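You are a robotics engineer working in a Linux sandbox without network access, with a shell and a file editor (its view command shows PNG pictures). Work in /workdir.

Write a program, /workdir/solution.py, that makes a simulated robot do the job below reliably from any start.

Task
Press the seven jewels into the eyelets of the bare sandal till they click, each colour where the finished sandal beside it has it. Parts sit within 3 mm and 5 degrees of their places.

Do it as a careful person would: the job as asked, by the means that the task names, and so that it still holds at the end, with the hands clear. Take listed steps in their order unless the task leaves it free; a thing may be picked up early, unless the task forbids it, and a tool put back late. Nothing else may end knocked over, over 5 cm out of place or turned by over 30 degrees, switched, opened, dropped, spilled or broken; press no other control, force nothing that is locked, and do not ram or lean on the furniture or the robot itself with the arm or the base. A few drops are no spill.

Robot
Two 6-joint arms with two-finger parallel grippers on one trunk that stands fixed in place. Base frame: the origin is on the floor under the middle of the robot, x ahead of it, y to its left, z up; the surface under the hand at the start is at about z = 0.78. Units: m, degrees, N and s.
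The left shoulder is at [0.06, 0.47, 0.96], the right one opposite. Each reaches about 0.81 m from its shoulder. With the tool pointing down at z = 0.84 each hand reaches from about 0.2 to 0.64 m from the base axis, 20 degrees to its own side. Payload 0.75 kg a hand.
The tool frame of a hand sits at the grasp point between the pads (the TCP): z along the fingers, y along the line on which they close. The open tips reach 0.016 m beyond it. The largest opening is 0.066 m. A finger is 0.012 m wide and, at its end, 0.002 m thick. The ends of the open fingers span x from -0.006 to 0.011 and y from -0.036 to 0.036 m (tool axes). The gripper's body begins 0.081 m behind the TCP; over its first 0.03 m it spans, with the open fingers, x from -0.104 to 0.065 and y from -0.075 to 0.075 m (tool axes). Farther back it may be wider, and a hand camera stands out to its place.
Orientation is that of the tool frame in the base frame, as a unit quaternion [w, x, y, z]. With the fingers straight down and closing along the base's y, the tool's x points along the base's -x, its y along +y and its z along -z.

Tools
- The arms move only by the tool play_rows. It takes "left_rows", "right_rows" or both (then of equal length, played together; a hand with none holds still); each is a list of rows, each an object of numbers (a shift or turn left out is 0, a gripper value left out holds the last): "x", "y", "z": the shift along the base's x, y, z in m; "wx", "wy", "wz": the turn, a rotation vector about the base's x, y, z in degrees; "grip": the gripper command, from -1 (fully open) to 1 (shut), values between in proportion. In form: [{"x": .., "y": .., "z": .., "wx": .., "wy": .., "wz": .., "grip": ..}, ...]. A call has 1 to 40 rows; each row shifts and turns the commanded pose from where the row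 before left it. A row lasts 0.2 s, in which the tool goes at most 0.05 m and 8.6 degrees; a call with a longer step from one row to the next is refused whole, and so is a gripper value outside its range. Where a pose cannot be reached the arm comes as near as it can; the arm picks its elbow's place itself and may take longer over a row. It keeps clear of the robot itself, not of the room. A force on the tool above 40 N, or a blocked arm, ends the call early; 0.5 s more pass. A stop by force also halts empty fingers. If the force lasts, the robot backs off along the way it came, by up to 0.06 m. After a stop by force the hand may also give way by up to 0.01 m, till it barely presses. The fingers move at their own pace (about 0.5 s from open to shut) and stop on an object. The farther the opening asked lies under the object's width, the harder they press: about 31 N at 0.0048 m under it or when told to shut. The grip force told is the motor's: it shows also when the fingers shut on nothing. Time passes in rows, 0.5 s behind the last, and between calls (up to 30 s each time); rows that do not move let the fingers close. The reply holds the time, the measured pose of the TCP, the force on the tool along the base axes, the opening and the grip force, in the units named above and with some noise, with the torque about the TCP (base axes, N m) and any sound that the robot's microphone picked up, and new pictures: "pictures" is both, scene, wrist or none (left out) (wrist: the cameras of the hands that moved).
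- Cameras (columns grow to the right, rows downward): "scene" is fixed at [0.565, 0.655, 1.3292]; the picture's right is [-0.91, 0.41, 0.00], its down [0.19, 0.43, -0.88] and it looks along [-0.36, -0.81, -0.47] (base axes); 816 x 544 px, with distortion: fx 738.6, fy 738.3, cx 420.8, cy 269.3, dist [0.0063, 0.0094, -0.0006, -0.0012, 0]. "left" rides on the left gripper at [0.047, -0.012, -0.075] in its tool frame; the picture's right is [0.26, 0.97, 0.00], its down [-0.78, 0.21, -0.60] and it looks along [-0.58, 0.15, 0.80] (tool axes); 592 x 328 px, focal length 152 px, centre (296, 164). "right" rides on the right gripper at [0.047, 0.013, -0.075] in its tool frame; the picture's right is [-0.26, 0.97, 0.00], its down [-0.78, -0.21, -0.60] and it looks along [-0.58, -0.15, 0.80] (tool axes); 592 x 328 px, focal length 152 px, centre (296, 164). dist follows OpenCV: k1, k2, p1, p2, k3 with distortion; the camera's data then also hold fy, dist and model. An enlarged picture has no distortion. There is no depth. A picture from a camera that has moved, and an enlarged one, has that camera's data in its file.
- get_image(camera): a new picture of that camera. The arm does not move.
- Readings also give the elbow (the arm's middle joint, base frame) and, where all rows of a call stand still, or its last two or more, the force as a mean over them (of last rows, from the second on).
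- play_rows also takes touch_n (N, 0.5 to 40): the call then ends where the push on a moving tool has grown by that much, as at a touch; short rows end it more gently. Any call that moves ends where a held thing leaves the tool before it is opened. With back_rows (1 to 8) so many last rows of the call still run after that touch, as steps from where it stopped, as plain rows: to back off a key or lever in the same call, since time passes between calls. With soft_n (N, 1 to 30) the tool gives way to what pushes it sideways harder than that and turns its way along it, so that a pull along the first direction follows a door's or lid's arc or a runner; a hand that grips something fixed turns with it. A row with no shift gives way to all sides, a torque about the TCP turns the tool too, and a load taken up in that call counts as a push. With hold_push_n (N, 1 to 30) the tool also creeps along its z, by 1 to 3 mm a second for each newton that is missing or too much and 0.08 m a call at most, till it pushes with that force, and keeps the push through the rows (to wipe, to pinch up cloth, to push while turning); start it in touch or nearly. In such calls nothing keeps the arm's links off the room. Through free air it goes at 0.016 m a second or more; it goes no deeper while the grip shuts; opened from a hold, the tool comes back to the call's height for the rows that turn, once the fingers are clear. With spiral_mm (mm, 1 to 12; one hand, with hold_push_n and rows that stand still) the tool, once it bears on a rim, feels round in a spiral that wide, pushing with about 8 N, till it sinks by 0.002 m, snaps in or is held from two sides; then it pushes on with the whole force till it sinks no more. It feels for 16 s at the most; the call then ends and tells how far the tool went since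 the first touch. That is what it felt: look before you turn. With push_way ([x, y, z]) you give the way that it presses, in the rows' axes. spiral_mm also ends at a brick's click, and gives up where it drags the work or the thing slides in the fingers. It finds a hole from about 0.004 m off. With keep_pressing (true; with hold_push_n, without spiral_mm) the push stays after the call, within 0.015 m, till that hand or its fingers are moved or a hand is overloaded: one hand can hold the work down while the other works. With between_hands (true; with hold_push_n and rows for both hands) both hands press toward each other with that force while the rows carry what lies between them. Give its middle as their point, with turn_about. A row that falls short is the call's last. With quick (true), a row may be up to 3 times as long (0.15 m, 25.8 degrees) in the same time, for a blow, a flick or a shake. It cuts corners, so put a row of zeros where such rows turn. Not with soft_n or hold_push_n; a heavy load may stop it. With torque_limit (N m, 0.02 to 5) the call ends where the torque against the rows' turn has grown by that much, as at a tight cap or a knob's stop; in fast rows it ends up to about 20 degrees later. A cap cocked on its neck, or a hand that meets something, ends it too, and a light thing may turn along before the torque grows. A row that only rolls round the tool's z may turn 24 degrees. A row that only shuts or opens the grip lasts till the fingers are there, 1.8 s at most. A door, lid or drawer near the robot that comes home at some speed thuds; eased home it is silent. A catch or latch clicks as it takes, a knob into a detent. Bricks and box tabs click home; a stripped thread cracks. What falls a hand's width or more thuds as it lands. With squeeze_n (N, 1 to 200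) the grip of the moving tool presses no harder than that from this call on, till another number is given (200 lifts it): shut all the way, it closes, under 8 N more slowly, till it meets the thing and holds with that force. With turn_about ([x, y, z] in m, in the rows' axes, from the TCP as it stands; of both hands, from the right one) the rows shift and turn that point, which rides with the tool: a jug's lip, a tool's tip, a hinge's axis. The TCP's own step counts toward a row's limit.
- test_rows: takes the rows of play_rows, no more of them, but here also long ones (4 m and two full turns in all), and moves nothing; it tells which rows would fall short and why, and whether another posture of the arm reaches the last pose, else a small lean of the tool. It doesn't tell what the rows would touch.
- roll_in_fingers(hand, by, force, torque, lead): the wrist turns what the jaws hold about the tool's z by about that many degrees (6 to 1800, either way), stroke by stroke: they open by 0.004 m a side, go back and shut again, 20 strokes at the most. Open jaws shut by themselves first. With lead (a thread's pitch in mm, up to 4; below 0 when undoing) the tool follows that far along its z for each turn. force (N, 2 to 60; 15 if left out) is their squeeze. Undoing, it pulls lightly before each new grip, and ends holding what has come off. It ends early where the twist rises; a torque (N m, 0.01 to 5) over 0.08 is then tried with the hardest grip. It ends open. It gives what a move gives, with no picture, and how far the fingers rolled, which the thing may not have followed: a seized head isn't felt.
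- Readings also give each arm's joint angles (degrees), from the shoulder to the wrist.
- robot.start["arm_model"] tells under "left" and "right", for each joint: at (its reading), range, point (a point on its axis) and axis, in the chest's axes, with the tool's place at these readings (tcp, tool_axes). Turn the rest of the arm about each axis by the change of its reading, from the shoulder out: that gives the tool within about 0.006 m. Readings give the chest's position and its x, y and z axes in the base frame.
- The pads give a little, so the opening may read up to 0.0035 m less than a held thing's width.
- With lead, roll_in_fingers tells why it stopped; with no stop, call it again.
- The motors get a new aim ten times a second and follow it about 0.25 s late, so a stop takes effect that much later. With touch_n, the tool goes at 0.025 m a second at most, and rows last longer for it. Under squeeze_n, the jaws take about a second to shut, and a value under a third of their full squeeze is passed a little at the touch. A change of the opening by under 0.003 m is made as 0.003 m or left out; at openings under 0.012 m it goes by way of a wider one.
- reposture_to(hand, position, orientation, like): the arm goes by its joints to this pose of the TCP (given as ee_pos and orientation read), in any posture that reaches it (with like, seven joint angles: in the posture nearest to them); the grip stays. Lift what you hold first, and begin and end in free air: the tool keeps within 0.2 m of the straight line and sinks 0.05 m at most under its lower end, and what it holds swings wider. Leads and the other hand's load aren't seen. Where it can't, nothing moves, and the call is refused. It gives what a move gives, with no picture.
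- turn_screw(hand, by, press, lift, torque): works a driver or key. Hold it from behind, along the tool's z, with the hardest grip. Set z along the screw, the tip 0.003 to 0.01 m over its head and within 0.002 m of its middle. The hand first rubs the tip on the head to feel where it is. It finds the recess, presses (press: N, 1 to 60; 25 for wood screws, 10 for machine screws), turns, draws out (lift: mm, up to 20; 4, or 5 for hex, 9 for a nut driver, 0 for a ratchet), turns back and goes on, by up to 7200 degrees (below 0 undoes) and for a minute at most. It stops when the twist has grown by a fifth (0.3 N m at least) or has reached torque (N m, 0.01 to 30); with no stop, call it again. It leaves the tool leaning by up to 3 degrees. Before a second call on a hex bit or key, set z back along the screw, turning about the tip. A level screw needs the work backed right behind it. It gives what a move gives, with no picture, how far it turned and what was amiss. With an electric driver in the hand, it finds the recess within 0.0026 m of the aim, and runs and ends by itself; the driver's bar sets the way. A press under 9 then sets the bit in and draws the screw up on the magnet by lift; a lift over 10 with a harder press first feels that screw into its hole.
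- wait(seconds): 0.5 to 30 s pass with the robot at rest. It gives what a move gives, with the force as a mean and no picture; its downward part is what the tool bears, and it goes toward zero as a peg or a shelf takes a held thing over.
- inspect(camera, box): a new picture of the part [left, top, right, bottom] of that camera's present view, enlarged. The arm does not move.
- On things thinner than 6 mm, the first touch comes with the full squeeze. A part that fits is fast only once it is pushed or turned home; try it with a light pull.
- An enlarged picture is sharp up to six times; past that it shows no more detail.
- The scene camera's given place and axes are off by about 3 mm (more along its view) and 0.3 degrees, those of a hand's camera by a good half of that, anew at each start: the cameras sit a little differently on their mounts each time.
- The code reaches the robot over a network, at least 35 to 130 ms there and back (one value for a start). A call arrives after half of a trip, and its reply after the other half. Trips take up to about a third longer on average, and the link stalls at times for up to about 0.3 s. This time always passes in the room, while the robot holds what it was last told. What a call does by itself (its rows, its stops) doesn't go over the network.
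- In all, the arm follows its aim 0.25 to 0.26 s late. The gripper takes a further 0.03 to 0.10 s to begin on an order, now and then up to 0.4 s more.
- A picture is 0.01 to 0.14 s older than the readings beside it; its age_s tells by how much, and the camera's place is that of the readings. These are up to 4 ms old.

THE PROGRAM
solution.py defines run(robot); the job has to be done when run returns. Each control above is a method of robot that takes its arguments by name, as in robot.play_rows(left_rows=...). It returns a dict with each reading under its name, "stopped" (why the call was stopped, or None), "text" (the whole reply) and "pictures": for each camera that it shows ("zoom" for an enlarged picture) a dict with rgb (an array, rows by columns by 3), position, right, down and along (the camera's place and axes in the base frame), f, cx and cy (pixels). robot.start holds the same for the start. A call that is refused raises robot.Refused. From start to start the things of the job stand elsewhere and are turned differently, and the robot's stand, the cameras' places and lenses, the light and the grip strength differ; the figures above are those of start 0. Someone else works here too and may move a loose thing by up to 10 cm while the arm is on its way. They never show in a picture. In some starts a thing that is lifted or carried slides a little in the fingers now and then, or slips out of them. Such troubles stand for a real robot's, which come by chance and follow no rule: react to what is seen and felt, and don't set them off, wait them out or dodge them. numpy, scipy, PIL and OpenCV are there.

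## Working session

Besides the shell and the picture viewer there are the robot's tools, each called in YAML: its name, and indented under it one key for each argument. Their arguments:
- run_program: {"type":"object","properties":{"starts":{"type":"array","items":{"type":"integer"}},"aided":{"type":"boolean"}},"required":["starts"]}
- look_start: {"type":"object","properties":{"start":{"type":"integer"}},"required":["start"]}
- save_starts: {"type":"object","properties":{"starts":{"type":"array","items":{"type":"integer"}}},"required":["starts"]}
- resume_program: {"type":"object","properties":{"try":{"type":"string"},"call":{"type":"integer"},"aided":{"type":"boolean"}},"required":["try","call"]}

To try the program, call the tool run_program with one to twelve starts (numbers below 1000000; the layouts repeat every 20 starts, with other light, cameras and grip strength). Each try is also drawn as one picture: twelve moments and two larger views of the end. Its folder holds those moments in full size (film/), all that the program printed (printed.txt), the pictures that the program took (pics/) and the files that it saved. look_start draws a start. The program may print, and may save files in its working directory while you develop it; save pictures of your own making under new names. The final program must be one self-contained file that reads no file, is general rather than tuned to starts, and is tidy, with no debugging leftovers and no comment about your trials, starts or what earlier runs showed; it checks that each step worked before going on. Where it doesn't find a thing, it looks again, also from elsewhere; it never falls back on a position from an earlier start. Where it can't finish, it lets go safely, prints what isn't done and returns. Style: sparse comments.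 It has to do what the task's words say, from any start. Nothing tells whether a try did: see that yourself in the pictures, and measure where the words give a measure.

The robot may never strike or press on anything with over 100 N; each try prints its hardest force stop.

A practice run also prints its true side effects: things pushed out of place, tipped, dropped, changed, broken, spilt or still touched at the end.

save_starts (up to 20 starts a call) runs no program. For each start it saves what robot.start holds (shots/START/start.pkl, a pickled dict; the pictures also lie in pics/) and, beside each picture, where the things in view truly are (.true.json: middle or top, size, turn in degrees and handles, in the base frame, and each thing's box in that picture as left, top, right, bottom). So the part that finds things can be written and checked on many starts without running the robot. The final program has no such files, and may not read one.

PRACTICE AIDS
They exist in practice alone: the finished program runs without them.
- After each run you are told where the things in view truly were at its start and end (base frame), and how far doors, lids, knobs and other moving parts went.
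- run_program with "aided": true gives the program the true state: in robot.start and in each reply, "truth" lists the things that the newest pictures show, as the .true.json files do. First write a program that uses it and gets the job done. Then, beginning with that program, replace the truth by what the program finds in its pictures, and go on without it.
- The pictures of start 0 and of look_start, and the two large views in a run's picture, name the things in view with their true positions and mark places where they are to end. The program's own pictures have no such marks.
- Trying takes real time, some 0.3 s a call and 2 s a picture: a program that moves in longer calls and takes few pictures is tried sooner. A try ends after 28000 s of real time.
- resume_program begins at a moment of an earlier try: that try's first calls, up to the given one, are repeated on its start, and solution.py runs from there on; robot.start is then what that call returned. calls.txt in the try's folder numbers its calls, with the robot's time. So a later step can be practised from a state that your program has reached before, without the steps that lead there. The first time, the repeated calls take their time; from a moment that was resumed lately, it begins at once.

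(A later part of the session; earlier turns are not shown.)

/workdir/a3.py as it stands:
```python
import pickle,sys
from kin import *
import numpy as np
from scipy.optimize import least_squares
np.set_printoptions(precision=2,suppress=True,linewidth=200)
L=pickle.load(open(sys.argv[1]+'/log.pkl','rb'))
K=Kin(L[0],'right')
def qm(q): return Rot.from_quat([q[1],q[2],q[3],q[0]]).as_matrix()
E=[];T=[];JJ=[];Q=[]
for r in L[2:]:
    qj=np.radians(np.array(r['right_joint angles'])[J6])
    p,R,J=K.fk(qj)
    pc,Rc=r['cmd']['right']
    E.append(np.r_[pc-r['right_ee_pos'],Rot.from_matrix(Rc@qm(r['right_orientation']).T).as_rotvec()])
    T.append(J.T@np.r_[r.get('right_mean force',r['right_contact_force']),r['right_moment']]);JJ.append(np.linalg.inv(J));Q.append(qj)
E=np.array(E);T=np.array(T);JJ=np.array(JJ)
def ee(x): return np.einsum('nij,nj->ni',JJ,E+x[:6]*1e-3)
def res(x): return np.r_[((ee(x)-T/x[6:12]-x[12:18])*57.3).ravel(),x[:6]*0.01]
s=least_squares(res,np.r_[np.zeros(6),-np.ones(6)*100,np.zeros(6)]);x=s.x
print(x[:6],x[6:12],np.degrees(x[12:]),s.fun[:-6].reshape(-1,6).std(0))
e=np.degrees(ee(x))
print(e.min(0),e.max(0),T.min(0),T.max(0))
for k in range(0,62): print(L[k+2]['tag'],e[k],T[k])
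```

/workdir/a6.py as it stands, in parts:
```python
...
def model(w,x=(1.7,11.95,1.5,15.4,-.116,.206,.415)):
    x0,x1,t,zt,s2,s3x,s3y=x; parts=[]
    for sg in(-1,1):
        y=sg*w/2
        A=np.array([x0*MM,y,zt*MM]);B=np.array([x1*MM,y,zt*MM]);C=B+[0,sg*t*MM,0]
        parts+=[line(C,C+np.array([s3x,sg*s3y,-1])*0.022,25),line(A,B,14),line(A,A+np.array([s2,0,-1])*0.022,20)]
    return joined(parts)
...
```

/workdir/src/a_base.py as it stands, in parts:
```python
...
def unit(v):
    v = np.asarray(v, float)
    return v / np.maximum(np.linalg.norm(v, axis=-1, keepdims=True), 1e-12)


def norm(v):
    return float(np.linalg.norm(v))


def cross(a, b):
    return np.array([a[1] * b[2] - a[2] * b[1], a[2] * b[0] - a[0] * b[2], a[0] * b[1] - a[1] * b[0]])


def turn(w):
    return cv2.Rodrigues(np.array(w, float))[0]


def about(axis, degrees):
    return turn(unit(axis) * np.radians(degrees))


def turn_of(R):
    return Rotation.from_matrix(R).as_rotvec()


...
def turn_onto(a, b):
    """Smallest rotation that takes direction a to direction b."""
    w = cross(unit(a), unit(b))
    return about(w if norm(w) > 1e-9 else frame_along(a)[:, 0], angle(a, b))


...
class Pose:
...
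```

```bash
cd /workdir && cat > src/c_arm.py <<'E'


# ---------------------------------------------------------------- arms

JOINTS = [0, 1, 3, 4, 5, 6]
SLACK = np.radians([0.25, 0.8, 0.55, 0.1, 0.35, 0.2])
FULL_OPENING = 0.066


class Chain:
    """Kinematics of one arm."""

    def __init__(self, model, chest):
        self.at = np.radians(np.array(model["at"])[JOINTS])
        self.range = np.radians(np.array(model["range"])[JOINTS])
        self.points = chest(np.array(model["point"])[JOINTS])
        self.axes = unit(np.array(model["axis"])[JOINTS]) @ chest.R.T
        self.tool = chest * Pose(Rotation.from_matrix(np.array(model["tool_axes"]).T).as_matrix(), model["tcp"])
        self.shoulder = self.points[1]

    def forward(self, q):
        R, t, points, axes = np.eye(3), np.zeros(3), [], []
        for point, axis, change in zip(self.points, self.axes, q - self.at):
            points.append(R @ point + t)
            axes.append(R @ axis)
            R = R @ turn(axis * change)
            t = points[-1] - R @ point
        pose = Pose(R, t) * self.tool
        return pose, np.vstack([np.cross(axes, pose.p - np.array(points)).T, np.transpose(axes)])

    def inverse(self, pose, q):
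        """Joint angles for the pose, found from q on, and what remains of the way."""
        q = np.array(q, float)
        for _ in range(40):
            now, J = self.forward(q)
            miss = now.to(pose)
            if np.abs(miss).max() < 1e-6:
                break
            step = np.linalg.solve(J.T @ J + (1e-7 + 0.01 * miss @ miss) * np.eye(6), J.T @ miss)
            q += step / max(1.0, np.abs(step).max() / 0.5)
        return q, norm(miss)

    def posture(self, pose):
        """Elbow-up joint angles for the pose, or None if it is not well within reach."""
        wrist = pose.p - 0.2 * pose.z - self.shoulder
        if norm(wrist) > 0.66:
            return None
        before = self.tool.p - 0.2 * self.tool.z - self.shoulder
        swing = np.arctan2(wrist[1], wrist[0]) - np.arctan2(before[1], before[0])
        q = np.array([self.at[0] + swing * self.axes[0, 2], 0.3, 1.3, 0.0, 1.3, 0.0])
        now = self.forward(q)[0]
        roll = turn_of(now.R.T @ turn_onto(pose.z, now.z) @ pose.R)[2]
        q[5] = roll * np.sign(self.axes[5] @ self.tool.z)
        q, miss = self.inverse(pose, q)
        q[3:] = (q[3:] + np.pi) % (2 * np.pi) - np.pi
        if q[4] < 0:
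            q[3:] = q[3] - np.pi * np.sign(q[3]), -q[4], q[5] - np.pi * np.sign(q[5])
        inside = (q > self.range[:, 0] + 0.12).all() and (q < self.range[:, 1] - 0.08).all()
        return q if miss < 1e-4 and inside and q[2] > np.radians(30) and q[4] > np.radians(12) else None


class Arm:
    """Moves one arm exactly, by leading each joint's command by what its friction holds back."""

    def __init__(self, robot, side):
        start = robot.start
        self.robot, self.side = robot, side
        self.chain = Chain(start["arm_model"][side], Pose(np.array(start["chest axes"]).T, start["chest position"]))
        self.read(start)
        self.aim, self.plan = self.pose, self.pose
        self.bias, self.slack, self.way = np.zeros(6), SLACK.copy(), np.zeros(6)

    def read(self, reply):
        w, x, y, z = reply[self.side + "_orientation"]
        self.pose = Pose(Rotation.from_quat([x, y, z, w]).as_matrix(), reply[self.side + "_ee_pos"])
        self.q = self.chain.inverse(self.pose, np.radians(np.array(reply[self.side + "_joint angles"])[JOINTS]))[0]
        self.width = reply[self.side + "_gripper_width"]
        self.force = np.array(reply.get(self.side + "_mean force", reply[self.side + "_contact_force"]))

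    def play(self, aims, grip=None, rest=0, **options):
        rows = []
        for aim in aims:
            step = self.aim.to(aim)
            parts = int(max(norm(step[:3]) / 0.049, np.degrees(norm(step[3:])) / 8.5)) + 1
            values = np.r_[step[:3], np.degrees(step[3:])] / parts
            rows += [dict(zip(("x", "y", "z", "wx", "wy", "wz"), map(float, values))) for _ in range(parts)]
            self.aim = aim
        rows += [{} for _ in range(rest)]
        if grip is not None:
            rows[0]["grip"] = float(grip)
        for k in range(0, len(rows), 40):
            reply = self.robot.play_rows(**{self.side + "_rows": rows[k:k + 40]}, **options)
            self.read(reply)
        return reply

    def move(self, goal, pace=0.035, rest=1, **options):
        q0, q1 = self.q, self.chain.posture(goal)
        if q1 is None or norm(q1 - q0) < 0.3:
            q1 = self.chain.inverse(goal, q0)[0]
        count = int(max(norm(goal.p - self.pose.p) / pace, np.abs(q1 - q0).max() / 0.13)) + 1
        track = [q0]
        for s in np.arange(1, count + 1) / count:
            q = q0 + s * (q1 - q0)
            track.append(self.chain.inverse(Pose(self.chain.forward(q)[0].R, self.pose.p + s * (goal.p - self.pose.p)), q)[0])
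        steps = np.diff(track, axis=0)
        ways = np.sign(steps) * (np.abs(steps) * count > np.radians(0.04))
        leads = [q0 + 0.8 * self.slack * ways[0]] + list(track[1:] + self.slack * ways)
        reply = self.play([self.chain.forward(q + self.bias)[0] for q in leads], rest=rest, **options)
        way = ways[-1]
        missed = (q1 - self.q) * (way != 0)
        self.trace = (q1 - q0, q1 - self.q, way, self.bias.copy(), self.slack.copy())
        turned = way * self.way < 0
        self.slack = np.clip(self.slack + 0.25 * missed * way * turned, 0.5 * SLACK, 2 * SLACK)
        self.bias += missed * np.where(turned, 0.75, 1.0)
        self.way = np.where(way != 0, way, self.way)
        return reply
E
cat > build.py <<'E'
import glob,sys
s=''.join(open(f).read() for f in sorted(glob.glob('/workdir/src/*.py')) if len(sys.argv)<2 or 'z_' not in f)
if len(sys.argv)>1: s+='\n\n'+open('/workdir/x/lib.py').read()+'\n\n'+open(sys.argv[1]).read()
open('/workdir/solution.py','w').write(s)
E
mkdir -p x; cat > x/lib.py <<'E'
import pickle
np.set_printoptions(precision=2,suppress=True,linewidth=200)
DOWN_=np.diag([-1.,1,-1])
LOG=[]
def save(): pickle.dump(LOG,open('log.pkl','wb'))
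E
cat > x/e5.py <<'E'
def run(robot):
    rng=np.random.default_rng(1)
    A={h:Arm(robot,h) for h in('left','right')}
    A['right'].move(Pose(DOWN_,[0.3,-0.4,1.05]))
    for h,P in(('left',[0.38,0.2,0.95]),('left',[0.42,0.07,0.93]),('right',[0.42,-0.03,0.9])):
        a=A[h]
        if h=='right': A['left'].move(Pose(DOWN_,[0.3,0.4,1.05]))
        for k in range(9):
            g=Pose(about(UP,rng.uniform(-4,4))@DOWN_,np.array(P)+(rng.uniform(-1,1,3)*[3,3,3]*MM if k%3 else [0,0,0.03*(k%2)]))
            for i in range(3):
                r=a.move(g); e=a.pose.to(g)
                LOG.append((h,k,i,e,a.trace,r['time'],r['stopped']))
                print(h,k,i,e[:3]*1e3,np.degrees(a.trace[0]),np.degrees(a.trace[1]),r['stopped'])
        print(np.degrees(a.bias),np.degrees(a.slack),np.degrees(a.q))
    save()
E
python3 build.py x/e5.py; cat > t.py <<'E'
from dev import *
import time
st=pickle.load(open('shots/0/start.pkl','rb'))
class Rb: start=st
for h in('left','right'):
    a=Arm(Rb,h); t=time.time()
    for yaw in(0,90,170,-100):
      for P in([.3,0,.85],[.4,.0,.82],[.45,0.0,.82],[.4,.2,.87]):
        q=a.chain.posture(Pose(about(UP,yaw)@np.diag([-1.,1,-1]),P)); print(h,yaw,P,None if q is None else np.degrees(q))
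    print(time.time()-t)
E
python3 t.py
```

```text
left 0 [0.3, 0, 0.85] [62.93 41.49 67.08  0.04 71.45 62.88]
left 0 [0.4, 0.0, 0.82] [54.1  57.32 42.69  0.04 80.02 54.06]
left 0 [0.45, 0.0, 0.82] None
left 0 [0.4, 0.2, 0.87] [38.43 22.75 95.9   0.03 61.38 38.38]
left 90 [0.3, 0, 0.85] [ 62.94  41.48  67.11   0.03  71.38 152.9 ]
left 90 [0.4, 0.0, 0.82] [ 54.11  57.29  42.75   0.03  79.93 144.07]
left 90 [0.45, 0.0, 0.82] None
left 90 [0.4, 0.2, 0.87] [ 38.44  22.74  95.93   0.04  61.31 128.38]
left 170 [0.3, 0, 0.85] [  62.95   41.49   67.07   -0.03   71.41 -127.08]
left 170 [0.4, 0.0, 0.82] [  54.12   57.32   42.69   -0.03   79.96 -135.92]
left 170 [0.45, 0.0, 0.82] None
left 170 [0.4, 0.2, 0.87] [  38.45   22.75   95.91   -0.02   61.3  -151.58]
left -100 [0.3, 0, 0.85] [ 62.94  41.51  67.04  -0.03  71.48 -37.09]
left -100 [0.4, 0.0, 0.82] [ 54.11  57.35  42.63  -0.03  80.05 -45.92]
left -100 [0.45, 0.0, 0.82] None
left -100 [0.4, 0.2, 0.87] [ 38.45  22.76  95.88  -0.04  61.37 -61.57]
0.0452878475189209
right 0 [0.3, 0, 0.85] [62.93 41.52 67.03  0.04 71.48 62.86]
right 0 [0.4, 0.0, 0.82] [54.1  57.38 42.57  0.04 80.08 54.04]
right 0 [0.45, 0.0, 0.82] None
right 0 [0.4, 0.2, 0.87] None
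right 90 [0.3, 0, 0.85] [ 62.95  41.53  67.    -0.02  71.51 -27.1 ]
right 90 [0.4, 0.0, 0.82] [ 54.12  57.39  42.55  -0.02  80.1  -35.93]
right 90 [0.45, 0.0, 0.82] None
right 90 [0.4, 0.2, 0.87] None
right 170 [0.3, 0, 0.85] [  62.95   41.5    67.06   -0.04   71.43 -107.09]
right 170 [0.4, 0.0, 0.82] [  54.12   57.34   42.65   -0.04   80.   -115.93]
right 170 [0.45, 0.0, 0.82] None
right 170 [0.4, 0.2, 0.87] None
right -100 [0.3, 0, 0.85] [ 62.94  41.49  67.09   0.02  71.39 162.88]
right -100 [0.4, 0.0, 0.82] [ 54.11  57.32  42.69   0.03  79.96 154.05]
right -100 [0.45, 0.0, 0.82] None
right -100 [0.4, 0.2, 0.87] None
0.040679216384887695
```

run_program:
  starts: [1,2]

```text
start 1: the program ran to its end; ended at 108 s after 83 calls; force stops 0; side effects: none; picture: runs/007_start1/film.png
truly, at the start (base frame, m): red jewel middle [0.35, -0.187, 0.807], turned -90.0 degrees; white jewel middle [0.374, -0.085, 0.8], turned -126.0 degrees; white jewel middle [0.39, -0.187, 0.807], turned -90.0 degrees; green jewel middle [0.31, -0.187, 0.807], turned -90.0 degrees; green jewel middle [0.456, -0.088, 0.8], turned -71.0 degrees; blue jewel middle [0.28, -0.085, 0.8], turned 173.0 degrees; blue jewel middle [0.39, -0.143, 0.807], turned -90.0 degrees; bare sandal middle [0.328, 0.07, 0.822], turned 90.0 degrees; sandal board middle [0.39, 0.0, 0.792], turned -90.0 degrees; finished sandal middle [0.452, 0.07, 0.829], turned 90.0 degrees; olive duster middle [0.606, 0.134, 0.793], its own corners [[0.668, 0.196, 0.781], [0.549, 0.175, 0.782], [0.549, 0.104, 0.782], [0.67, 0.098, 0.782]], 36% lying open; school shoe middle [0.621, 0.275, 0.815], turned 4.0 degrees; tie of the olive duster middle [0.705, 0.13, 0.782]
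truly, at the end (base frame, m): red jewel middle [0.35, -0.187, 0.807], turned -90.0 degrees; white jewel middle [0.374, -0.085, 0.8], turned -126.0 degrees; white jewel middle [0.39, -0.187, 0.807], turned -90.0 degrees; green jewel middle [0.31, -0.187, 0.807], turned -90.0 degrees; green jewel middle [0.456, -0.088, 0.8], turned -71.0 degrees; blue jewel middle [0.28, -0.085, 0.8], turned 173.0 degrees; blue jewel middle [0.39, -0.143, 0.807], turned -90.0 degrees; sandal board middle [0.39, 0.0, 0.792], turned -90.0 degrees; finished sandal middle [0.452, 0.07, 0.829], turned 90.0 degrees; bare sandal middle [0.328, 0.07, 0.822], turned 90.0 degrees; olive duster middle [0.606, 0.134, 0.793], its own corners [[0.668, 0.196, 0.781], [0.549, 0.175, 0.782], [0.549, 0.104, 0.782], [0.67, 0.098, 0.782]], 36% lying open; tie of the olive duster middle [0.705, 0.13, 0.782]; school shoe middle [0.621, 0.275, 0.815], turned 4.0 degrees; left small cupboard door middle [0.774, -0.141, 1.002], turned to 0.0 degrees (shut 0.0, open 112.0); dark shoe brush middle [0.78, 0.13, 0.799], turned -84.0 degrees; school shoe middle [0.619, 0.385, 0.815], turned 4.0 degrees
truly, parts that move: right bench drawer slides from 0 (shut) to 330 (open) mm: 0 at the start, 0 to 0 on the way, 0 at the end; left small cupboard door turns from 0 (shut) to 112 (open) degrees: 0 at the start, 0 to 0 on the way, 0 at the end
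.37 6.96] [-0.02  0.08  0.26 -0.05 -0.09  0.24] [-0.02 -0.37 -0.63  0.03  0.59  0.23] None
right 2 0 [ 0.34 -0.36 -2.93] [-0.08 -2.72  4.09  0.03 -1.78 -2.95] [ 0.    0.23  0.12 -0.15 -0.17  0.  ] None
right 2 1 [0.84 1.34 5.77] [ 0.    0.23  0.12 -0.15 -0.17  0.  ] [ 0.02 -0.63  0.09 -0.01 -0.35  0.02] None
right 2 2 [-0.86 -0.86 -1.93] [ 0.02 -0.63  0.09 -0.01 -0.35  0.02] [-0.01  0.19 -0.    0.05  0.29  0.1 ] None
right 3 0 [ 0.5 -1.1 -5.3] [ 0.08  1.77 -8.56  0.05  7.27 -1.79] [-0.1   0.46  0.14 -0.03 -0.03 -0.03] None
right 3 1 [1.6 1.  6.7] [-0.1   0.46  0.14 -0.03 -0.03 -0.03] [-0.08 -0.79  0.21  0.06 -0.57 -0.12] None
right 3 2 [-0.4  1.7 -2.2] [-0.08 -0.79  0.21  0.06 -0.57 -0.12] [ 0.14  0.14  0.15 -0.01 -0.45  0.22] None
right 4 0 [-0.91  0.49 -1.06] [ 0.14 -1.08  8.03 -0.01 -7.12 -0.72] [ 0.09  0.35 -0.45  0.02  0.43 -0.19] None
right 4 1 [-0.11 -1.21 -4.96] [ 0.09  0.35 -0.45  0.02  0.43 -0.19] [-0.08  0.09  0.79  0.02 -0.55 -0.01] None
right 4 2 [0.19 0.49 3.34] [-0.08  0.09  0.79  0.02 -0.55 -0.01] [ 0.02 -0.06 -0.52 -0.01  0.42 -0.03] None
right 5 0 [-0.82  0.1  -1.41] [-0.32  0.8  -1.97 -0.01  1.01 -0.13] [ 0.07 -0.16  0.57 -0.   -0.41 -0.08] None
right 5 1 [-1.32 -1.1  -3.01] [ 0.07 -0.16  0.57 -0.   -0.41 -0.08] [ 0.08 -0.18  0.92 -0.14 -0.4   0.16] None
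right 5 2 [ 1.38 -0.4   2.09] [ 0.08 -0.18  0.92 -0.14 -0.4   0.16] [-0.14  0.4  -1.16  0.01  0.92 -0.06] None
right 6 0 [ 0.4  1.1 -1.1] [ 0.21  0.35 -1.08  0.01  0.89 -0.42] [ 0.05 -0.22  0.62 -0.03 -0.89  0.1 ] None
right 6 1 [ 0.4 -0.5 -0.1] [ 0.05 -0.22  0.62 -0.03 -0.89  0.1 ] [-0.04  0.06 -0.1  -0.07  0.13 -0.1 ] None
right 6 2 [ 0.7 -0.7 -0.4] [-0.04  0.06 -0.1  -0.07  0.13 -0.1 ] [-0.07  0.08 -0.07 -0.07  0.08 -0.02] None
right 7 0 [-0.16  0.85  0.54] [-0.3  -0.62  1.06 -0.07 -0.35  3.53] [ 0.03  0.48 -1.02  0.1   0.77  0.07] None
right 7 1 [-0.26  0.35 -0.96] [ 0.03  0.48 -1.02  0.1   0.77  0.07] [ 0.02 -0.07  0.31  0.07 -0.33 -0.05] None
right 7 2 [ 0.34 -0.05 -2.76] [ 0.02 -0.07  0.31  0.07 -0.33 -0.05] [ 0.   -0.01  0.54 -0.09 -0.6  -0.07] None
right 8 0 [1.26 0.21 1.26] [ 0.22  1.88 -3.03 -0.09  1.08 -3.82] [-0.05  0.06 -0.35 -0.1   0.06 -0.08] None
right 8 1 [-0.04 -0.79  0.16] [-0.05  0.06 -0.35 -0.1   0.06 -0.08] [-0.02 -0.37  0.68 -0.09 -0.38  0.3 ] None
right 8 2 [-1.74 -0.99  0.16] [-0.02 -0.37  0.68 -0.09 -0.38  0.3 ] [ 0.01 -0.32  0.58  0.18  0.05 -0.25] None
[-0.13 -0.43 -1.05  0.2   0.56 -0.09] [0.17 0.84 0.64 0.13 0.33 0.1 ] [50.69 51.73 37.93 -0.15 90.05 47.54]

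start 2: the program ran to its end; ended at 109 s after 83 calls; force stops 0; side effects: none; picture: runs/007_start2/film.png
truly, at the start (base frame, m): red jewel middle [0.45, -0.087, 0.807], turned -90.0 degrees; white jewel middle [0.376, -0.041, 0.8], turned -60.0 degrees; white jewel middle [0.539, -0.188, 0.788], turned -31.0 degrees; green jewel middle [0.434, -0.158, 0.788], turned 87.0 degrees; green jewel middle [0.587, -0.082, 0.8], turned 138.0 degrees; blue jewel middle [0.437, 0.013, 0.8], turned 141.0 degrees; blue jewel middle [0.535, 0.0, 0.8], turned 50.0 degrees; bare sandal middle [0.428, 0.17, 0.822], turned 90.0 degrees; sandal board middle [0.49, 0.1, 0.792], turned -90.0 degrees; finished sandal middle [0.552, 0.17, 0.829], turned 90.0 degrees; right bench drawer middle [0.506, -0.387, 0.662], slid to 0.0 (shut 0.0, open 0.33); middle bench drawer middle [0.506, 0.12, 0.662], slid to 0.0 (shut 0.0, open 0.33)
truly, at the end (base frame, m): red jewel middle [0.45, -0.087, 0.807], turned -90.0 degrees; white jewel middle [0.376, -0.041, 0.8], turned -60.0 degrees; white jewel middle [0.539, -0.188, 0.788], turned -31.0 degrees; green jewel middle [0.434, -0.158, 0.788], turned 87.0 degrees; green jewel middle [0.587, -0.082, 0.8], turned 138.0 degrees; blue jewel middle [0.437, 0.013, 0.8], turned 141.0 degrees; blue jewel middle [0.535, 0.0, 0.8], turned 50.0 degrees; sandal board middle [0.49, 0.1, 0.792], turned -90.0 degrees; bare sandal middle [0.428, 0.17, 0.822], turned 90.0 degrees; finished sandal middle [0.552, 0.17, 0.829], turned 90.0 degrees; middle bench drawer middle [0.506, 0.12, 0.662], slid to 0.0 (shut 0.0, open 0.33); olive duster middle [0.706, 0.234, 0.793], its own corners [[0.768, 0.296, 0.781], [0.649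, 0.275, 0.782], [0.649, 0.205, 0.782], [0.77, 0.199, 0.782]], 36% lying open; right bench drawer middle [0.506, -0.387, 0.662], slid to 0.0 (shut 0.0, open 0.33)
truly, parts that move: right bench drawer slides from 0 (shut) to 330 (open) mm: 0 at the start, 0 to 0 on the way, 0 at the end; middle bench drawer slides from 0 (shut) to 330 (open) mm: 0 at the start, 0 to 0 on the way, 0 at the end
06] [-0.01 -0.18  0.37 -0.02 -0.35 -0.1 ] [-0.01 -0.24 -0.7  -0.15  0.39  0.36] None
right 2 0 [ 1.34 -0.46  0.37] [-0.06 -2.58  4.   -0.15 -1.97 -2.82] [-0.08  0.19 -0.43 -0.16  0.26 -0.08] None
right 2 1 [ 0.34 -0.36 -2.53] [-0.08  0.19 -0.43 -0.16  0.26 -0.08] [-0.03  0.32 -0.12 -0.06  0.05 -0.03] None
right 2 2 [-0.96 -0.26 -1.23] [-0.03  0.32 -0.12 -0.06  0.05 -0.03] [ 0.03 -0.18  0.58  0.09 -0.32  0.02] None
right 3 0 [-1.  -0.5  0.9] [ 0.11  1.37 -7.92  0.09  6.63 -1.88] [ 0.01 -0.06 -0.06  0.1   0.36 -0.02] None
right 3 1 [-0.5 -0.6 -3.7] [ 0.01 -0.06 -0.06  0.1   0.36 -0.02] [ 0.05 -0.25  1.18 -0.15 -0.76 -0.  ] None
right 3 2 [0.9 1.7 5.4] [ 0.05 -0.25  1.18 -0.15 -0.76 -0.  ] [ 0.03  0.13 -1.29  0.03  0.59 -0.01] None
right 4 0 [ 0.59  0.89 -0.26] [ 0.02 -1.06  6.54  0.03 -6.06 -0.95] [ 0.04  0.49 -0.88 -0.07  0.47 -0.12] None
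right 4 1 [0.29 0.89 2.54] [ 0.04  0.49 -0.88 -0.07  0.47 -0.12] [ 0.02 -0.44  0.34  0.04 -0.47  0.2 ] None
right 4 2 [-0.11 -0.61 -0.36] [ 0.02 -0.44  0.34  0.04 -0.47  0.2 ] [ 0.02  0.23 -0.37 -0.14  0.47 -0.03] None
right 5 0 [-0.02  0.4  -1.11] [-0.33  1.09 -1.81 -0.14  1.06 -0.13] [ 0.02  0.33 -0.42  0.01  0.25  0.22] None
right 5 1 [-0.12 -0.6   0.49] [ 0.02  0.33 -0.42  0.01  0.25  0.22] [ 0.04 -0.63  1.09 -0.19 -0.78 -0.11] None
right 5 2 [-0.02 -0.6   0.69] [ 0.04 -0.63  1.09 -0.19 -0.78 -0.11] [ 0.04  0.16 -0.43 -0.22  0.53 -0.1 ] None
right 6 0 [ 0.9 -0.1 -0.7] [ 0.39  0.1  -0.34 -0.23  0.5  -0.47] [-0.1   0.08 -0.01  0.07 -0.15 -0.17] None
right 6 1 [-0.5  0.1 -0.2] [-0.1   0.08 -0.01  0.07 -0.15 -0.17] [ 0.05 -0.09  0.21  0.   -0.12 -0.02] None
right 6 2 [-0.6 -0.1 -0.4] [ 0.05 -0.09  0.21  0.   -0.12 -0.02] [ 0.07 -0.06  0.18 -0.08 -0.04  0.  ] None
right 7 0 [-0.66 -0.95 -0.66] [-0.16 -0.76  1.31 -0.07 -0.47  3.55] [-0.13 -0.25  0.6   0.34 -0.22  0.14] None
right 7 1 [-0.56  0.15 -0.26] [-0.13 -0.25  0.6   0.34 -0.22  0.14] [-0.   -0.11  0.25  0.16 -0.16  0.04] None
right 7 2 [ 1.24 -0.55  0.24] [-0.   -0.11  0.25  0.16 -0.16  0.04] [ 0.01  0.08 -0.19 -0.41  0.08  0.07] None
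right 8 0 [-0.24  2.41  0.36] [ 0.23  1.96 -3.75 -0.41  1.75 -3.68] [ 0.17  0.9  -1.78  0.01  1.04  0.02] None
right 8 1 [ 1.16 -0.79  0.16] [ 0.17  0.9  -1.78  0.01  1.04  0.02] [-0.14  0.28 -0.56  0.01  0.44 -0.06] None
right 8 2 [-1.54  0.21 -0.44] [-0.14  0.28 -0.56  0.01  0.44 -0.06] [ 0.09 -1.07  2.14  0.13 -1.56 -0.05] None
[-0.11 -0.68 -0.19  0.29 -0.06 -0.11] [0.19 1.15 0.77 0.09 0.46 0.15] [50.6  52.48 36.45 -0.09 91.59 47.34]
```

```bash
cd /workdir && python3 a3.py runs/003_start0 | cut -c1-130 | head -66; cat e2.py | tail -22
```

```text
[-9.91  1.19  1.51 -4.23 15.66  9.91] [-7.51e+01 -2.71e+08 -4.89e+02  3.04e+03 -2.67e+08  4.55e+07] [ 0.72 -0.47 -0.15  0.42  1.17
[ 0.37 -2.15 -1.    0.31  0.69 -0.24] [1.02 0.38 0.76 0.59 1.73 0.29] [-0.37 -2.24 -5.27 -0.22 -4.71 -0.07] [0.33 2.53 4.67 0.18 3
go [ 0.63  0.19 -0.05  0.41  0.75 -0.1 ] [-0.02 -0.53  0.83  0.1   1.04  0.04]
wait [ 0.64  0.13  0.    0.41  0.76 -0.09] [ 0.04 -0.42  1.18  0.07  1.24  0.03]
wait [ 0.61  0.12 -0.04  0.49  0.9  -0.15] [ 0.02 -0.78  0.16  0.09  0.66  0.04]
wait [ 0.62  0.06  0.    0.41  0.83 -0.11] [ 0.   -0.75 -0.03  0.08  0.46  0.02]
ax0 1 [ 0.55  0.16 -0.27  0.41  1.01 -0.19] [-0.01  0.21  2.39  0.1   1.58  0.07]
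ax0 2 [ 0.49  0.18 -0.49  0.49  1.13 -0.17] [0.06 0.66 3.14 0.08 2.   0.04]
ax0 3 [ 0.5   0.33 -0.71  0.4   1.28 -0.12] [0.21 0.86 3.25 0.15 1.91 0.02]
ax0 4 [ 0.48  0.12 -0.41  0.4   1.19 -0.13] [0.29 0.88 3.4  0.18 2.   0.04]
ax0 6 [ 0.51  0.28 -0.62  0.4   1.39 -0.22] [0.01 0.83 3.38 0.05 1.92 0.04]
ax0 8 [ 0.49  0.1  -0.45  0.48  1.33 -0.15] [0.33 0.98 3.51 0.16 2.02 0.02]
ax0 10 [ 0.52  0.15 -0.5   0.48  1.34 -0.24] [ 0.2   0.96  3.5   0.09  1.97 -0.01]
ax0 8 [ 0.67 -0.13 -0.03  0.48  1.14 -0.08] [0.05 0.12 1.32 0.08 0.84 0.02]
ax0 6 [ 0.87 -0.42  0.4   0.39  0.92  0.15] [-0.03 -0.89 -1.59  0.02 -0.67  0.02]
ax0 4 [ 0.85 -0.66  0.34  0.5   0.8   0.08] [-0.1  -0.76 -2.23 -0.   -1.13 -0.01]
ax0 2 [ 0.83 -0.89  0.24  0.59  0.9   0.01] [-0.13 -0.39 -2.87 -0.14 -1.74 -0.05]
ax0 0 [ 0.98 -1.11  0.2   0.42  0.99  0.24] [ 0.16 -0.51 -3.45 -0.07 -2.14 -0.05]
ax0 -2 [ 0.98 -1.32  0.25  0.43  0.99  0.23] [-0.27 -0.04 -3.59 -0.22 -2.42 -0.03]
ax0 -4 [ 0.92 -1.35  0.31  0.43  0.8   0.17] [ 0.12  0.16 -3.51  0.   -2.42 -0.04]
ax0 -6 [ 0.97 -1.31  0.36  0.52  0.79  0.18] [-0.02 -0.04 -3.66 -0.05 -2.46 -0.02]
ax0 -8 [ 0.97 -1.21  0.17  0.43  0.96  0.22] [-0.2  -0.01 -3.65 -0.14 -2.51 -0.03]
ax0 -10 [ 0.94 -1.2   0.17  0.43  0.95  0.19] [-0.15  0.02 -3.72 -0.08 -2.5   0.01]
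ax0 -5 [ 0.67 -0.55 -0.6   0.42  1.39 -0.08] [ 0.06  1.66  1.87 -0.01  0.45  0.01]
ax0 0 [ 0.65  0.06 -0.61  0.5   1.36 -0.12] [0.24 1.22 3.02 0.08 1.47 0.01]
ax1 1 [ 0.75  0.12 -0.52  0.41  1.3   0.01] [-0.01  0.94  3.19 -0.08  1.71 -0.02]
ax1 2 [ 0.85  0.29 -0.63  0.4   1.39  0.12] [-0.02  0.87  3.46 -0.07  1.95 -0.04]
ax1 3 [ 0.93  0.38 -0.77  0.4   1.44  0.2 ] [-0.07  0.76  3.22 -0.07  1.84 -0.03]
ax1 4 [ 0.91  0.25 -0.67  0.4   1.47  0.18] [-0.14  0.75  3.42 -0.12  2.01 -0.02]
ax1 6 [ 0.88  0.24 -0.57  0.41  1.38  0.14] [ 0.04  0.91  3.45 -0.03  1.95 -0.04]
ax1 8 [ 1.02  0.18 -0.66  0.41  1.52  0.29] [-0.14  0.91  3.46 -0.14  1.96 -0.07]
ax1 10 [ 1.    0.15 -0.57  0.41  1.48  0.27] [-0.13  0.88  3.41 -0.04  1.94  0.02]
ax1 8 [ 0.83 -0.11 -0.13  0.41  1.29  0.09] [-0.16 -0.12  0.66 -0.07  0.48  0.01]
ax1 6 [ 0.68 -0.35  0.22  0.41  1.18 -0.05] [ 0.13 -0.84 -1.76  0.05 -0.95  0.03]
ax1 4 [ 0.58 -0.68  0.45  0.41  0.79 -0.16] [ 0.12 -0.92 -2.54  0.03 -1.32  0.  ]
ax1 2 [ 0.58 -0.9   0.54  0.33  0.69 -0.12] [ 0.27 -0.73 -2.85  0.09 -1.58  0.02]
ax1 0 [ 0.57 -1.04  0.24  0.33  0.97 -0.14] [ 0.13 -0.42 -3.23  0.02 -2.01  0.  ]
ax1 -2 [ 0.58 -1.32  0.35  0.42  0.89 -0.16] [ 0.15  0.1  -3.35  0.04 -2.28  0.  ]
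ax1 -4 [ 0.64 -1.33  0.26  0.34  0.91 -0.07] [ 0.07  0.16 -3.53  0.06 -2.42  0.04]
ax1 -6 [ 0.54 -1.22  0.16  0.33  0.9  -0.17] [ 0.13  0.12 -3.62 -0.01 -2.49  0.  ]
ax1 -8 [ 0.59 -1.29  0.21  0.34  0.92 -0.13] [ 0.16  0.08 -3.63  0.06 -2.47  0.03]
ax1 -10 [ 0.62 -1.27  0.35  0.34  0.77 -0.09] [ 0.19 -0.14 -3.74  0.08 -2.47  0.03]
ax1 -5 [ 1.   -0.63 -0.61  0.34  1.24  0.28] [-0.15  1.76  1.48 -0.09  0.24 -0.04]
ax1 0 [ 0.95 -0.01 -0.54  0.32  1.37  0.26] [-0.27  1.09  2.94 -0.09  1.47  0.02]
ax2 1 [ 0.92 -0.07 -0.53  0.41  1.33  0.18] [-0.03  1.19  2.88 -0.09  1.39 -0.03]
ax2 2 [ 0.95 -0.16 -0.55  0.32  1.35  0.26] [-0.09  1.22  2.6  -0.08  1.16 -0.03]
ax2 3 [ 0.88 -0.24 -0.57  0.41  1.38  0.15] [-0.07  1.15  1.96 -0.09  0.74 -0.07]
ax2 4 [ 0.88 -0.36 -0.51  0.41  1.28  0.14] [-0.06  1.44  2.3  -0.04  0.87 -0.01]
ax2 6 [ 0.89 -0.49 -0.5   0.41  1.39  0.16] [-0.12  1.58  2.32 -0.07  0.85 -0.01]
ax2 8 [ 0.86 -0.61 -0.61  0.41  1.46  0.12] [ 0.1   1.85  2.08  0.02  0.53 -0.03]
ax2 10 [ 0.9  -0.71 -0.68  0.33  1.55  0.2 ] [-0.07  1.8   1.85 -0.06  0.35 -0.01]
ax2 8 [ 0.9  -0.56 -0.48  0.33  1.2   0.2 ] [-0.03  1.42  1.24 -0.04  0.31 -0.02]
ax2 6 [ 0.86 -0.37 -0.34  0.41  0.96  0.12] [-0.01  0.58  0.59 -0.    0.4  -0.02]
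ax2 4 [ 0.88 -0.27 -0.08  0.32  1.    0.18] [-0.06 -0.16 -0.23 -0.02  0.11 -0.01]
ax2 2 [ 0.88 -0.12  0.06  0.31  0.87  0.19] [ 0.04 -0.81 -0.79  0.03 -0.03  0.02]
ax2 0 [0.89 0.07 0.07 0.31 1.   0.2 ] [-0.17 -1.38 -1.8  -0.07 -0.54  0.  ]
ax2 -2 [0.84 0.21 0.17 0.39 0.83 0.12] [ 0.   -1.54 -1.15 -0.01  0.02 -0.01]
ax2 -4 [0.82 0.29 0.14 0.48 0.87 0.06] [ 0.02 -1.69 -1.31  0.   -0.04 -0.04]
ax2 -6 [0.86 0.33 0.13 0.39 0.92 0.13] [-0.37 -1.57 -1.15 -0.16  0.02  0.03]
ax2 -8 [0.82 0.29 0.18 0.39 0.91 0.09] [-0.1  -1.64 -1.2  -0.05  0.04 -0.03]
ax2 -10 [0.83 0.26 0.25 0.4  0.87 0.09] [-0.07 -1.76 -1.3  -0.   -0.01 -0.03]
ax2 -5 [ 0.8  -0.12 -0.17  0.4   1.35  0.07] [-0.02  0.11  0.88 -0.04  0.41 -0.02]
ax2 0 [ 0.77 -0.49 -0.54  0.5   1.36 -0.01] [-0.04  1.28  1.93 -0.03  0.65  0.01]
go [ 0.72  0.18 -0.9   0.36  1.67  0.24] [ 0.06  1.21  3.36  0.03  2.8  -0.  ]
        e.move(h,T+R.apply([-0.02,0,-back]),R,tag=tag,quiet=True)
        zoom_at(e,h,T,k,tag)
    e.move('left',[0.378,0.223,1.0],DOWN,quiet=True)
    for yaw,tilt in[(0,0),(0,-30),(0,25),(-45,0),(-90,0),(-90,25),(-90,-25),(-150,0),(-150,25),(-60,10),(0,0),(60,0),(60,25),(60,-25)]:
        view('left',S,rz(yaw)*ry(tilt)*DOWN,0.05,2.8,f'bare {yaw} {tilt}')
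    F=S+[0.124,0,0.005]
    e.move('left',[0.45,0.223,0.97],DOWN,quiet=True)
    for yaw,tilt in[(0,0),(0,-30),(-90,0),(-90,-45),(-90,25),(-45,0)]:
        view('left',F,rz(yaw)*ry(tilt)*DOWN,0.05,2.8,f'fin {yaw} {tilt}')
    e.move('left',[0.35,0.35,1.0],DOWN,quiet=True)
    T=np.array([0.409,-0.002,0.8])
    e.move('right',[0.40,-0.05,0.95],DOWN,quiet=True)
    for yaw,tilt in[(0,0),(0,20),(77,20),(77,0),(77,-25)]:
        view('right',T,rz(yaw)*ry(tilt)*DOWN,0.05,6,f'jew {yaw} {tilt}')
    T=np.array([0.42,-0.065,0.804])
    for yaw,tilt in[(0,0),(90,0),(45,0)]:
        view('right',T,rz(yaw)*ry(tilt)*DOWN,0.10,1.8,f'rack {yaw} {tilt}')
    e.move('right',[0.38,-0.06,0.93],DOWN,quiet=True)
    for g in(-1,-0.5,0,0.3,0.5,0.8,1):
        e.move('right',grip=g,hold=5,quiet=True)
        e.zoom('right',[226,90,366,168],f'grip {g}')
    e.save()
```

```bash
cd /workdir && python3 - <<'E'
s=open('src/c_arm.py').read()
s=s.replace('''        self.q = self.chain.inverse(self.pose, np.radians(np.array(reply[self.side + "_joint angles"])[JOINTS]))[0]
''','''        q = np.radians(np.array(reply[self.side + "_joint angles"])[JOINTS])
        model, J = self.chain.forward(q)
        weight = np.array([9.0, 9.0, 9.0, 1.0, 1.0, 1.0])
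        self.q = q + np.linalg.solve(J.T @ (weight[:, None] * J) + np.eye(6), J.T @ (weight * model.to(self.pose)))
''')
open('src/c_arm.py','w').write(s)
E
cat > x/e6.py <<'E'
def run(robot):
    A={h:Arm(robot,h) for h in('left','right')}
    A['right'].move(Pose(DOWN_,[0.3,-0.4,1.05]))
    for h,P in(('left',[0.33,0.3,0.95]),('left',[0.40,0.18,0.95]),('left',[0.42,0.07,0.95]),('right',[0.3,-0.3,0.9]),('right',[0.42,-0.03,0.9])):
        a=A[h]
        if h=='right': A['left'].move(Pose(DOWN_,[0.3,0.4,1.05]))
        a.move(Pose(DOWN_,P))
        qa=a.chain.inverse(a.aim,a.q)[0]
        sg=np.array([1,1,-1,1,1,1])
        seq=[[.6,.6,.6,.4,.2,.1],[.1],[.1],[.1],[.1],[.3],[.5],[-.6,-.6,-.6,-.4,-.2,-.1],[-.1],[-.1],[-.1],[-.1],[-.3],[-.5],[1.5,1.5],[.1],[.1],[.1],[.1]]
        for k,st in enumerate(seq):
            aims=[]
            for d in st:
                qa=qa+np.radians(d)*sg; aims.append(a.chain.forward(qa)[0])
            r=a.play(aims,rest=1)
            LOG.append(dict(h=h,P=P,k=k,qa=qa,q=a.q,F=r[h+'_contact_force'],M=r[h+'_moment'],j=r[h+'_joint angles'],miss=a.chain.forward(a.q)[0].to(a.pose)))
    save()
E
python3 build.py x/e6.py
```

```text
(no output)
```

run_program:
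  starts: [1,2,3]

```text
start 1: the program ran to its end; ended at 125 s after 103 calls; force stops 0; side effects: none; picture: runs/008_start1/film.png
truly, at the start (base frame, m): red jewel middle [0.35, -0.187, 0.807], turned -90.0 degrees; white jewel middle [0.374, -0.085, 0.8], turned -126.0 degrees; white jewel middle [0.39, -0.187, 0.807], turned -90.0 degrees; green jewel middle [0.31, -0.187, 0.807], turned -90.0 degrees; green jewel middle [0.456, -0.088, 0.8], turned -71.0 degrees; blue jewel middle [0.28, -0.085, 0.8], turned 173.0 degrees; blue jewel middle [0.39, -0.143, 0.807], turned -90.0 degrees; bare sandal middle [0.328, 0.07, 0.822], turned 90.0 degrees; sandal board middle [0.39, 0.0, 0.792], turned -90.0 degrees; finished sandal middle [0.452, 0.07, 0.829], turned 90.0 degrees; olive duster middle [0.606, 0.134, 0.793], its own corners [[0.668, 0.196, 0.781], [0.549, 0.175, 0.782], [0.549, 0.104, 0.782], [0.67, 0.098, 0.782]], 36% lying open; school shoe middle [0.621, 0.275, 0.815], turned 4.0 degrees; tie of the olive duster middle [0.705, 0.13, 0.782]
truly, at the end (base frame, m): red jewel middle [0.35, -0.187, 0.807], turned -90.0 degrees; white jewel middle [0.374, -0.085, 0.8], turned -126.0 degrees; white jewel middle [0.39, -0.187, 0.807], turned -90.0 degrees; green jewel middle [0.31, -0.187, 0.807], turned -90.0 degrees; green jewel middle [0.456, -0.088, 0.8], turned -71.0 degrees; blue jewel middle [0.28, -0.085, 0.8], turned 173.0 degrees; blue jewel middle [0.39, -0.143, 0.807], turned -90.0 degrees; sandal board middle [0.39, 0.0, 0.792], turned -90.0 degrees; bare sandal middle [0.328, 0.07, 0.822], turned 90.0 degrees; finished sandal middle [0.452, 0.07, 0.829], turned 90.0 degrees; olive duster middle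 [0.606, 0.134, 0.793], its own corners [[0.668, 0.196, 0.781], [0.549, 0.175, 0.782], [0.549, 0.104, 0.782], [0.67, 0.098, 0.782]], 36% lying open; tie of the olive duster middle [0.705, 0.13, 0.782]; school shoe middle [0.621, 0.275, 0.815], turned 4.0 degrees; school shoe middle [0.619, 0.385, 0.815], turned 4.0 degrees; dark shoe brush middle [0.78, 0.13, 0.799], turned -84.0 degrees; left small cupboard door middle [0.774, -0.141, 1.002], turned to 0.0 degrees (shut 0.0, open 112.0)
truly, parts that move: right bench drawer slides from 0 (shut) to 330 (open) mm: 0 at the start, 0 to 0 on the way, 0 at the end; left small cupboard door turns from 0 (shut) to 112 (open) degrees: 0 at the start, 0 to 0 on the way, 0 at the end

start 2: the program ran to its end; ended at 127 s after 103 calls; force stops 0; side effects: none; picture: runs/008_start2/film.png
truly, at the start (base frame, m): red jewel middle [0.45, -0.087, 0.807], turned -90.0 degrees; white jewel middle [0.376, -0.041, 0.8], turned -60.0 degrees; white jewel middle [0.539, -0.188, 0.788], turned -31.0 degrees; green jewel middle [0.434, -0.158, 0.788], turned 87.0 degrees; green jewel middle [0.587, -0.082, 0.8], turned 138.0 degrees; blue jewel middle [0.437, 0.013, 0.8], turned 141.0 degrees; blue jewel middle [0.535, 0.0, 0.8], turned 50.0 degrees; bare sandal middle [0.428, 0.17, 0.822], turned 90.0 degrees; sandal board middle [0.49, 0.1, 0.792], turned -90.0 degrees; finished sandal middle [0.552, 0.17, 0.829], turned 90.0 degrees; right bench drawer middle [0.506, -0.387, 0.662], slid to 0.0 (shut 0.0, open 0.33); middle bench drawer middle [0.506, 0.12, 0.662], slid to 0.0 (shut 0.0, open 0.33)
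truly, at the end (base frame, m): red jewel middle [0.45, -0.087, 0.807], turned -90.0 degrees; white jewel middle [0.376, -0.041, 0.8], turned -60.0 degrees; white jewel middle [0.539, -0.188, 0.788], turned -31.0 degrees; green jewel middle [0.434, -0.158, 0.788], turned 87.0 degrees; green jewel middle [0.587, -0.082, 0.8], turned 138.0 degrees; blue jewel middle [0.437, 0.013, 0.8], turned 141.0 degrees; blue jewel middle [0.535, 0.0, 0.8], turned 50.0 degrees; sandal board middle [0.49, 0.1, 0.792], turned -90.0 degrees; bare sandal middle [0.428, 0.17, 0.822], turned 90.0 degrees; finished sandal middle [0.552, 0.17, 0.829], turned 90.0 degrees; middle bench drawer middle [0.506, 0.12, 0.662], slid to 0.0 (shut 0.0, open 0.33); olive duster middle [0.706, 0.234, 0.793], its own corners [[0.768, 0.296, 0.781], [0.649, 0.275, 0.782], [0.649, 0.205, 0.782], [0.77, 0.199, 0.782]], 36% lying open
truly, parts that move: right bench drawer slides from 0 (shut) to 330 (open) mm: 0 at the start, 0 to 0 on the way, 0 at the end; middle bench drawer slides from 0 (shut) to 330 (open) mm: 0 at the start, 0 to 0 on the way, 0 at the end

start 3: the program ran to its end; ended at 124 s after 103 calls; force stops 0; side effects: none; picture: runs/008_start3/film.png
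truly, at the start (base frame, m): red jewel middle [0.306, -0.288, 0.788], turned -114.0 degrees; white jewel middle [0.29, -0.14, 0.8], turned -38.0 degrees; white jewel middle [0.414, -0.356, 0.788], turned -92.0 degrees; green jewel middle [0.31, -0.237, 0.807], turned -90.0 degrees; green jewel middle [0.385, -0.318, 0.788], turned 101.0 degrees; blue jewel middle [0.357, -0.154, 0.8], turned -71.0 degrees; blue jewel middle [0.39, -0.193, 0.807], turned -90.0 degrees; flat sandal middle [0.624, 0.487, 0.807], turned -12.0 degrees; school shoe middle [0.619, 0.335, 0.815], turned 4.0 degrees; flat sandal middle [0.656, 0.613, 0.807], turned -12.0 degrees; school shoe middle [0.621, 0.225, 0.815], turned 4.0 degrees
truly, at the end (base frame, m): red jewel middle [0.306, -0.288, 0.788], turned -114.0 degrees; white jewel middle [0.29, -0.14, 0.8], turned -38.0 degrees; white jewel middle [0.414, -0.356, 0.788], turned -92.0 degrees; green jewel middle [0.31, -0.237, 0.807], turned -90.0 degrees; green jewel middle [0.385, -0.318, 0.788], turned 101.0 degrees; blue jewel middle [0.357, -0.154, 0.8], turned -71.0 degrees; blue jewel middle [0.39, -0.193, 0.807], turned -90.0 degrees; bare sandal middle [0.328, 0.02, 0.822], turned 90.0 degrees; finished sandal middle [0.452, 0.02, 0.829], turned 90.0 degrees; sandal board middle [0.39, -0.05, 0.792], turned -90.0 degrees; olive duster middle [0.606, 0.084, 0.793], its own corners [[0.668, 0.146, 0.781], [0.549, 0.125, 0.782], [0.549, 0.055, 0.782], [0.67, 0.049, 0.782]], 36% lying open; school shoe middle [0.621, 0.225, 0.815], turned 4.0 degrees; tie of the olive duster middle [0.705, 0.08, 0.782]; dark shoe brush middle [0.78, 0.08, 0.799], turned -84.0 degrees; school shoe middle [0.619, 0.335, 0.815], turned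 4.0 degrees; flat sandal middle [0.624, 0.487, 0.807], turned -12.0 degrees
truly, parts that move: right bench drawer slides from 0 (shut) to 330 (open) mm: 0 at the start, 0 to 0 on the way, 0 at the end; middle bench drawer slides from 0 (shut) to 330 (open) mm: 0 at the start, 0 to 0 on the way, 0 at the end; left small cupboard door turns from 0 (shut) to 112 (open) degrees: 0 at the start, 0 to 0 on the way, 0 at the end
```

```bash
cd /workdir && cat > t.py <<'E'
from dev import *
sg=np.array([1,1,-1,1,1,1])
for d in sorted(glob.glob('runs/008_*')):
    L=pickle.load(open(d+'/log.pkl','rb'))
    lag=np.degrees([(l['qa']-l['q'])*sg for l in L]).reshape(5,-1,6)
    if d.endswith('1'):
        print(np.hstack([lag[1],lag[4]]))
        print('miss',np.std([l['miss'] for l in L],0)*1e3,np.mean([l['miss'] for l in L],0)*1e3)
    for i in range(5):
        hi=lag[i,1:5].mean(0);lo=lag[i,8:12].mean(0)
        print(d[-1],L[i*19]['h'][0],np.degrees(L[i*19]['q'][1:3]),'slack',(hi-lo)/2,'bias',(hi+lo)/2*sg)
E
python3 t.py
```

```text
[[ 0.11  1.25  1.02  0.09  0.27  0.26  0.08  1.08  2.84  0.43  1.48  0.13]
 [ 0.22  1.18  1.11 -0.35  0.1   0.37  0.02  0.82  2.4   0.35  1.22  0.05]
 [ 0.32  1.16  1.1  -0.25  0.22  0.47  0.03  0.85  2.37  0.4   1.25  0.05]
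 [ 0.28  1.21  1.14 -0.15  0.32  0.45 -0.03  0.91  2.42  0.29  1.28 -0.03]
 [ 0.32  1.17  1.1  -0.09  0.14  0.47  0.03  1.03  2.59  0.39  1.41 -0.01]
 [ 0.41  1.35  1.33 -0.27  0.42  0.72 -0.06  1.4   3.    0.43  1.75 -0.04]
 [ 0.23  1.23  1.03 -0.1   0.13  0.13 -0.02  1.4   3.3   0.46  1.75  0.03]
 [ 0.12 -0.36  0.05 -0.44 -0.4   0.19 -0.22 -0.88  1.9  -0.04  1.03 -0.27]
 [ 0.1  -0.23  0.33 -0.55 -0.2   0.18 -0.28 -0.93  1.83 -0.14  0.92 -0.31]
 [ 0.12 -0.33  0.23 -0.64 -0.3   0.19 -0.36 -0.71  2.32  0.1   1.4  -0.4 ]
 [ 0.03 -0.26  0.44 -0.39 -0.09  0.05 -0.31 -0.78  2.2  -0.04  1.32 -0.37]
 [ 0.02 -0.32  0.4  -0.49 -0.18  0.05 -0.2  -0.86  2.08 -0.13  1.14 -0.27]
 [ 0.11 -0.12  0.51 -0.68  0.17  0.13 -0.27 -0.95  1.99 -0.01  1.09 -0.42]
 [ 0.14 -0.21  0.4  -0.55  0.17  0.02 -0.14 -1.17  1.47  0.07  0.66 -0.26]
 [ 0.31  1.37  1.42 -0.37  0.34  0.56 -0.41  1.41  3.31  0.23  1.59 -0.04]
 [ 0.42  1.36  1.44 -0.3   0.41  0.56 -0.28  1.41  3.32  0.32  1.69  0.02]
 [ 0.34  1.44  1.52 -0.2   0.53  0.47 -0.17  1.4   3.32  0.39  1.83  0.01]
 [ 0.33  1.09  1.   -0.11  0.13  0.46 -0.06  1.28  3.11  0.26  1.64  0.07]
 [ 0.21  1.18  1.08 -0.02  0.24  0.35  0.04  1.38  3.21  0.36  1.75  0.17]]
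miss [0.13 0.12 0.11 0.53 0.44 0.4 ] [ 0.   -0.04  0.1  -0.02  0.14  0.08]
1 l [ -3.2  114.07] slack [0.12 0.53 0.41 0.21 0.24 0.07] bias [ 0.39  0.91 -0.   -0.67 -0.79  0.61]
1 l [22.5 82.6] slack [0.11 0.73 0.38 0.15 0.2  0.16] bias [ 0.18  0.45 -0.73 -0.36  0.    0.28]
1 l [42.59 47.99] slack [0.13 0.87 0.26 0.15 0.18 0.23] bias [ 0.07  0.11 -0.99 -0.19  0.46  0.02]
1 r [ -0.13 125.  ] slack [ 0.07  0.46  0.43  0.32  0.26 -0.1 ] bias [-0.06  0.3  -0.47 -0.04  0.01 -0.07]
1 r [52.61 39.93] slack [0.15 0.86 0.17 0.2  0.05 0.18] bias [-0.14  0.04 -2.28  0.15  1.24 -0.16]
2 l [ -2.81 114.11] slack [0.12 0.59 0.39 0.26 0.23 0.01] bias [ 0.24  0.53 -0.12 -0.38 -0.4   0.27]
2 l [22.5  82.69] slack [0.2  0.84 0.44 0.11 0.26 0.16] bias [ 0.05  0.   -0.49 -0.22  0.11  0.17]
2 l [42.32 48.61] slack [ 0.17  0.77  0.06  0.18 -0.   -0.03] bias [-0.02 -0.08 -1.1  -0.07  0.68  0.06]
2 r [ -0.77 125.42] slack [0.16 0.62 0.43 0.12 0.34 0.08] bias [-0.12  0.78 -0.36  0.22 -0.28 -0.16]
2 r [53.03 39.62] slack [0.17 0.81 0.06 0.12 0.06 0.04] bias [-0.11  0.06 -1.85  0.38  1.08 -0.15]
3 l [ -0.81 114.62] slack [0.22 0.62 0.58 0.23 0.31 0.09] bias [-0.38  0.07 -0.32  0.6  -0.08 -0.63]
3 l [22.18 82.1 ] slack [0.08 0.77 0.52 0.2  0.29 0.08] bias [-0.17 -0.54 -0.19  0.56 -0.13 -0.32]
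3 l [42.79 47.81] slack [0.2  0.8  0.18 0.23 0.13 0.12] bias [-0.15 -1.   -0.03  0.59 -0.05 -0.31]
3 r [ -1.08 124.88] slack [0.1  0.56 0.48 0.13 0.28 0.04] bias [ 0.03 -0.   -0.57  0.17  0.15 -0.1 ]
3 r [52.79 40.  ] slack [0.09 1.1  0.69 0.26 0.47 0.1 ] bias [-0.06 -0.2  -2.24  0.37  1.18 -0.11]
```

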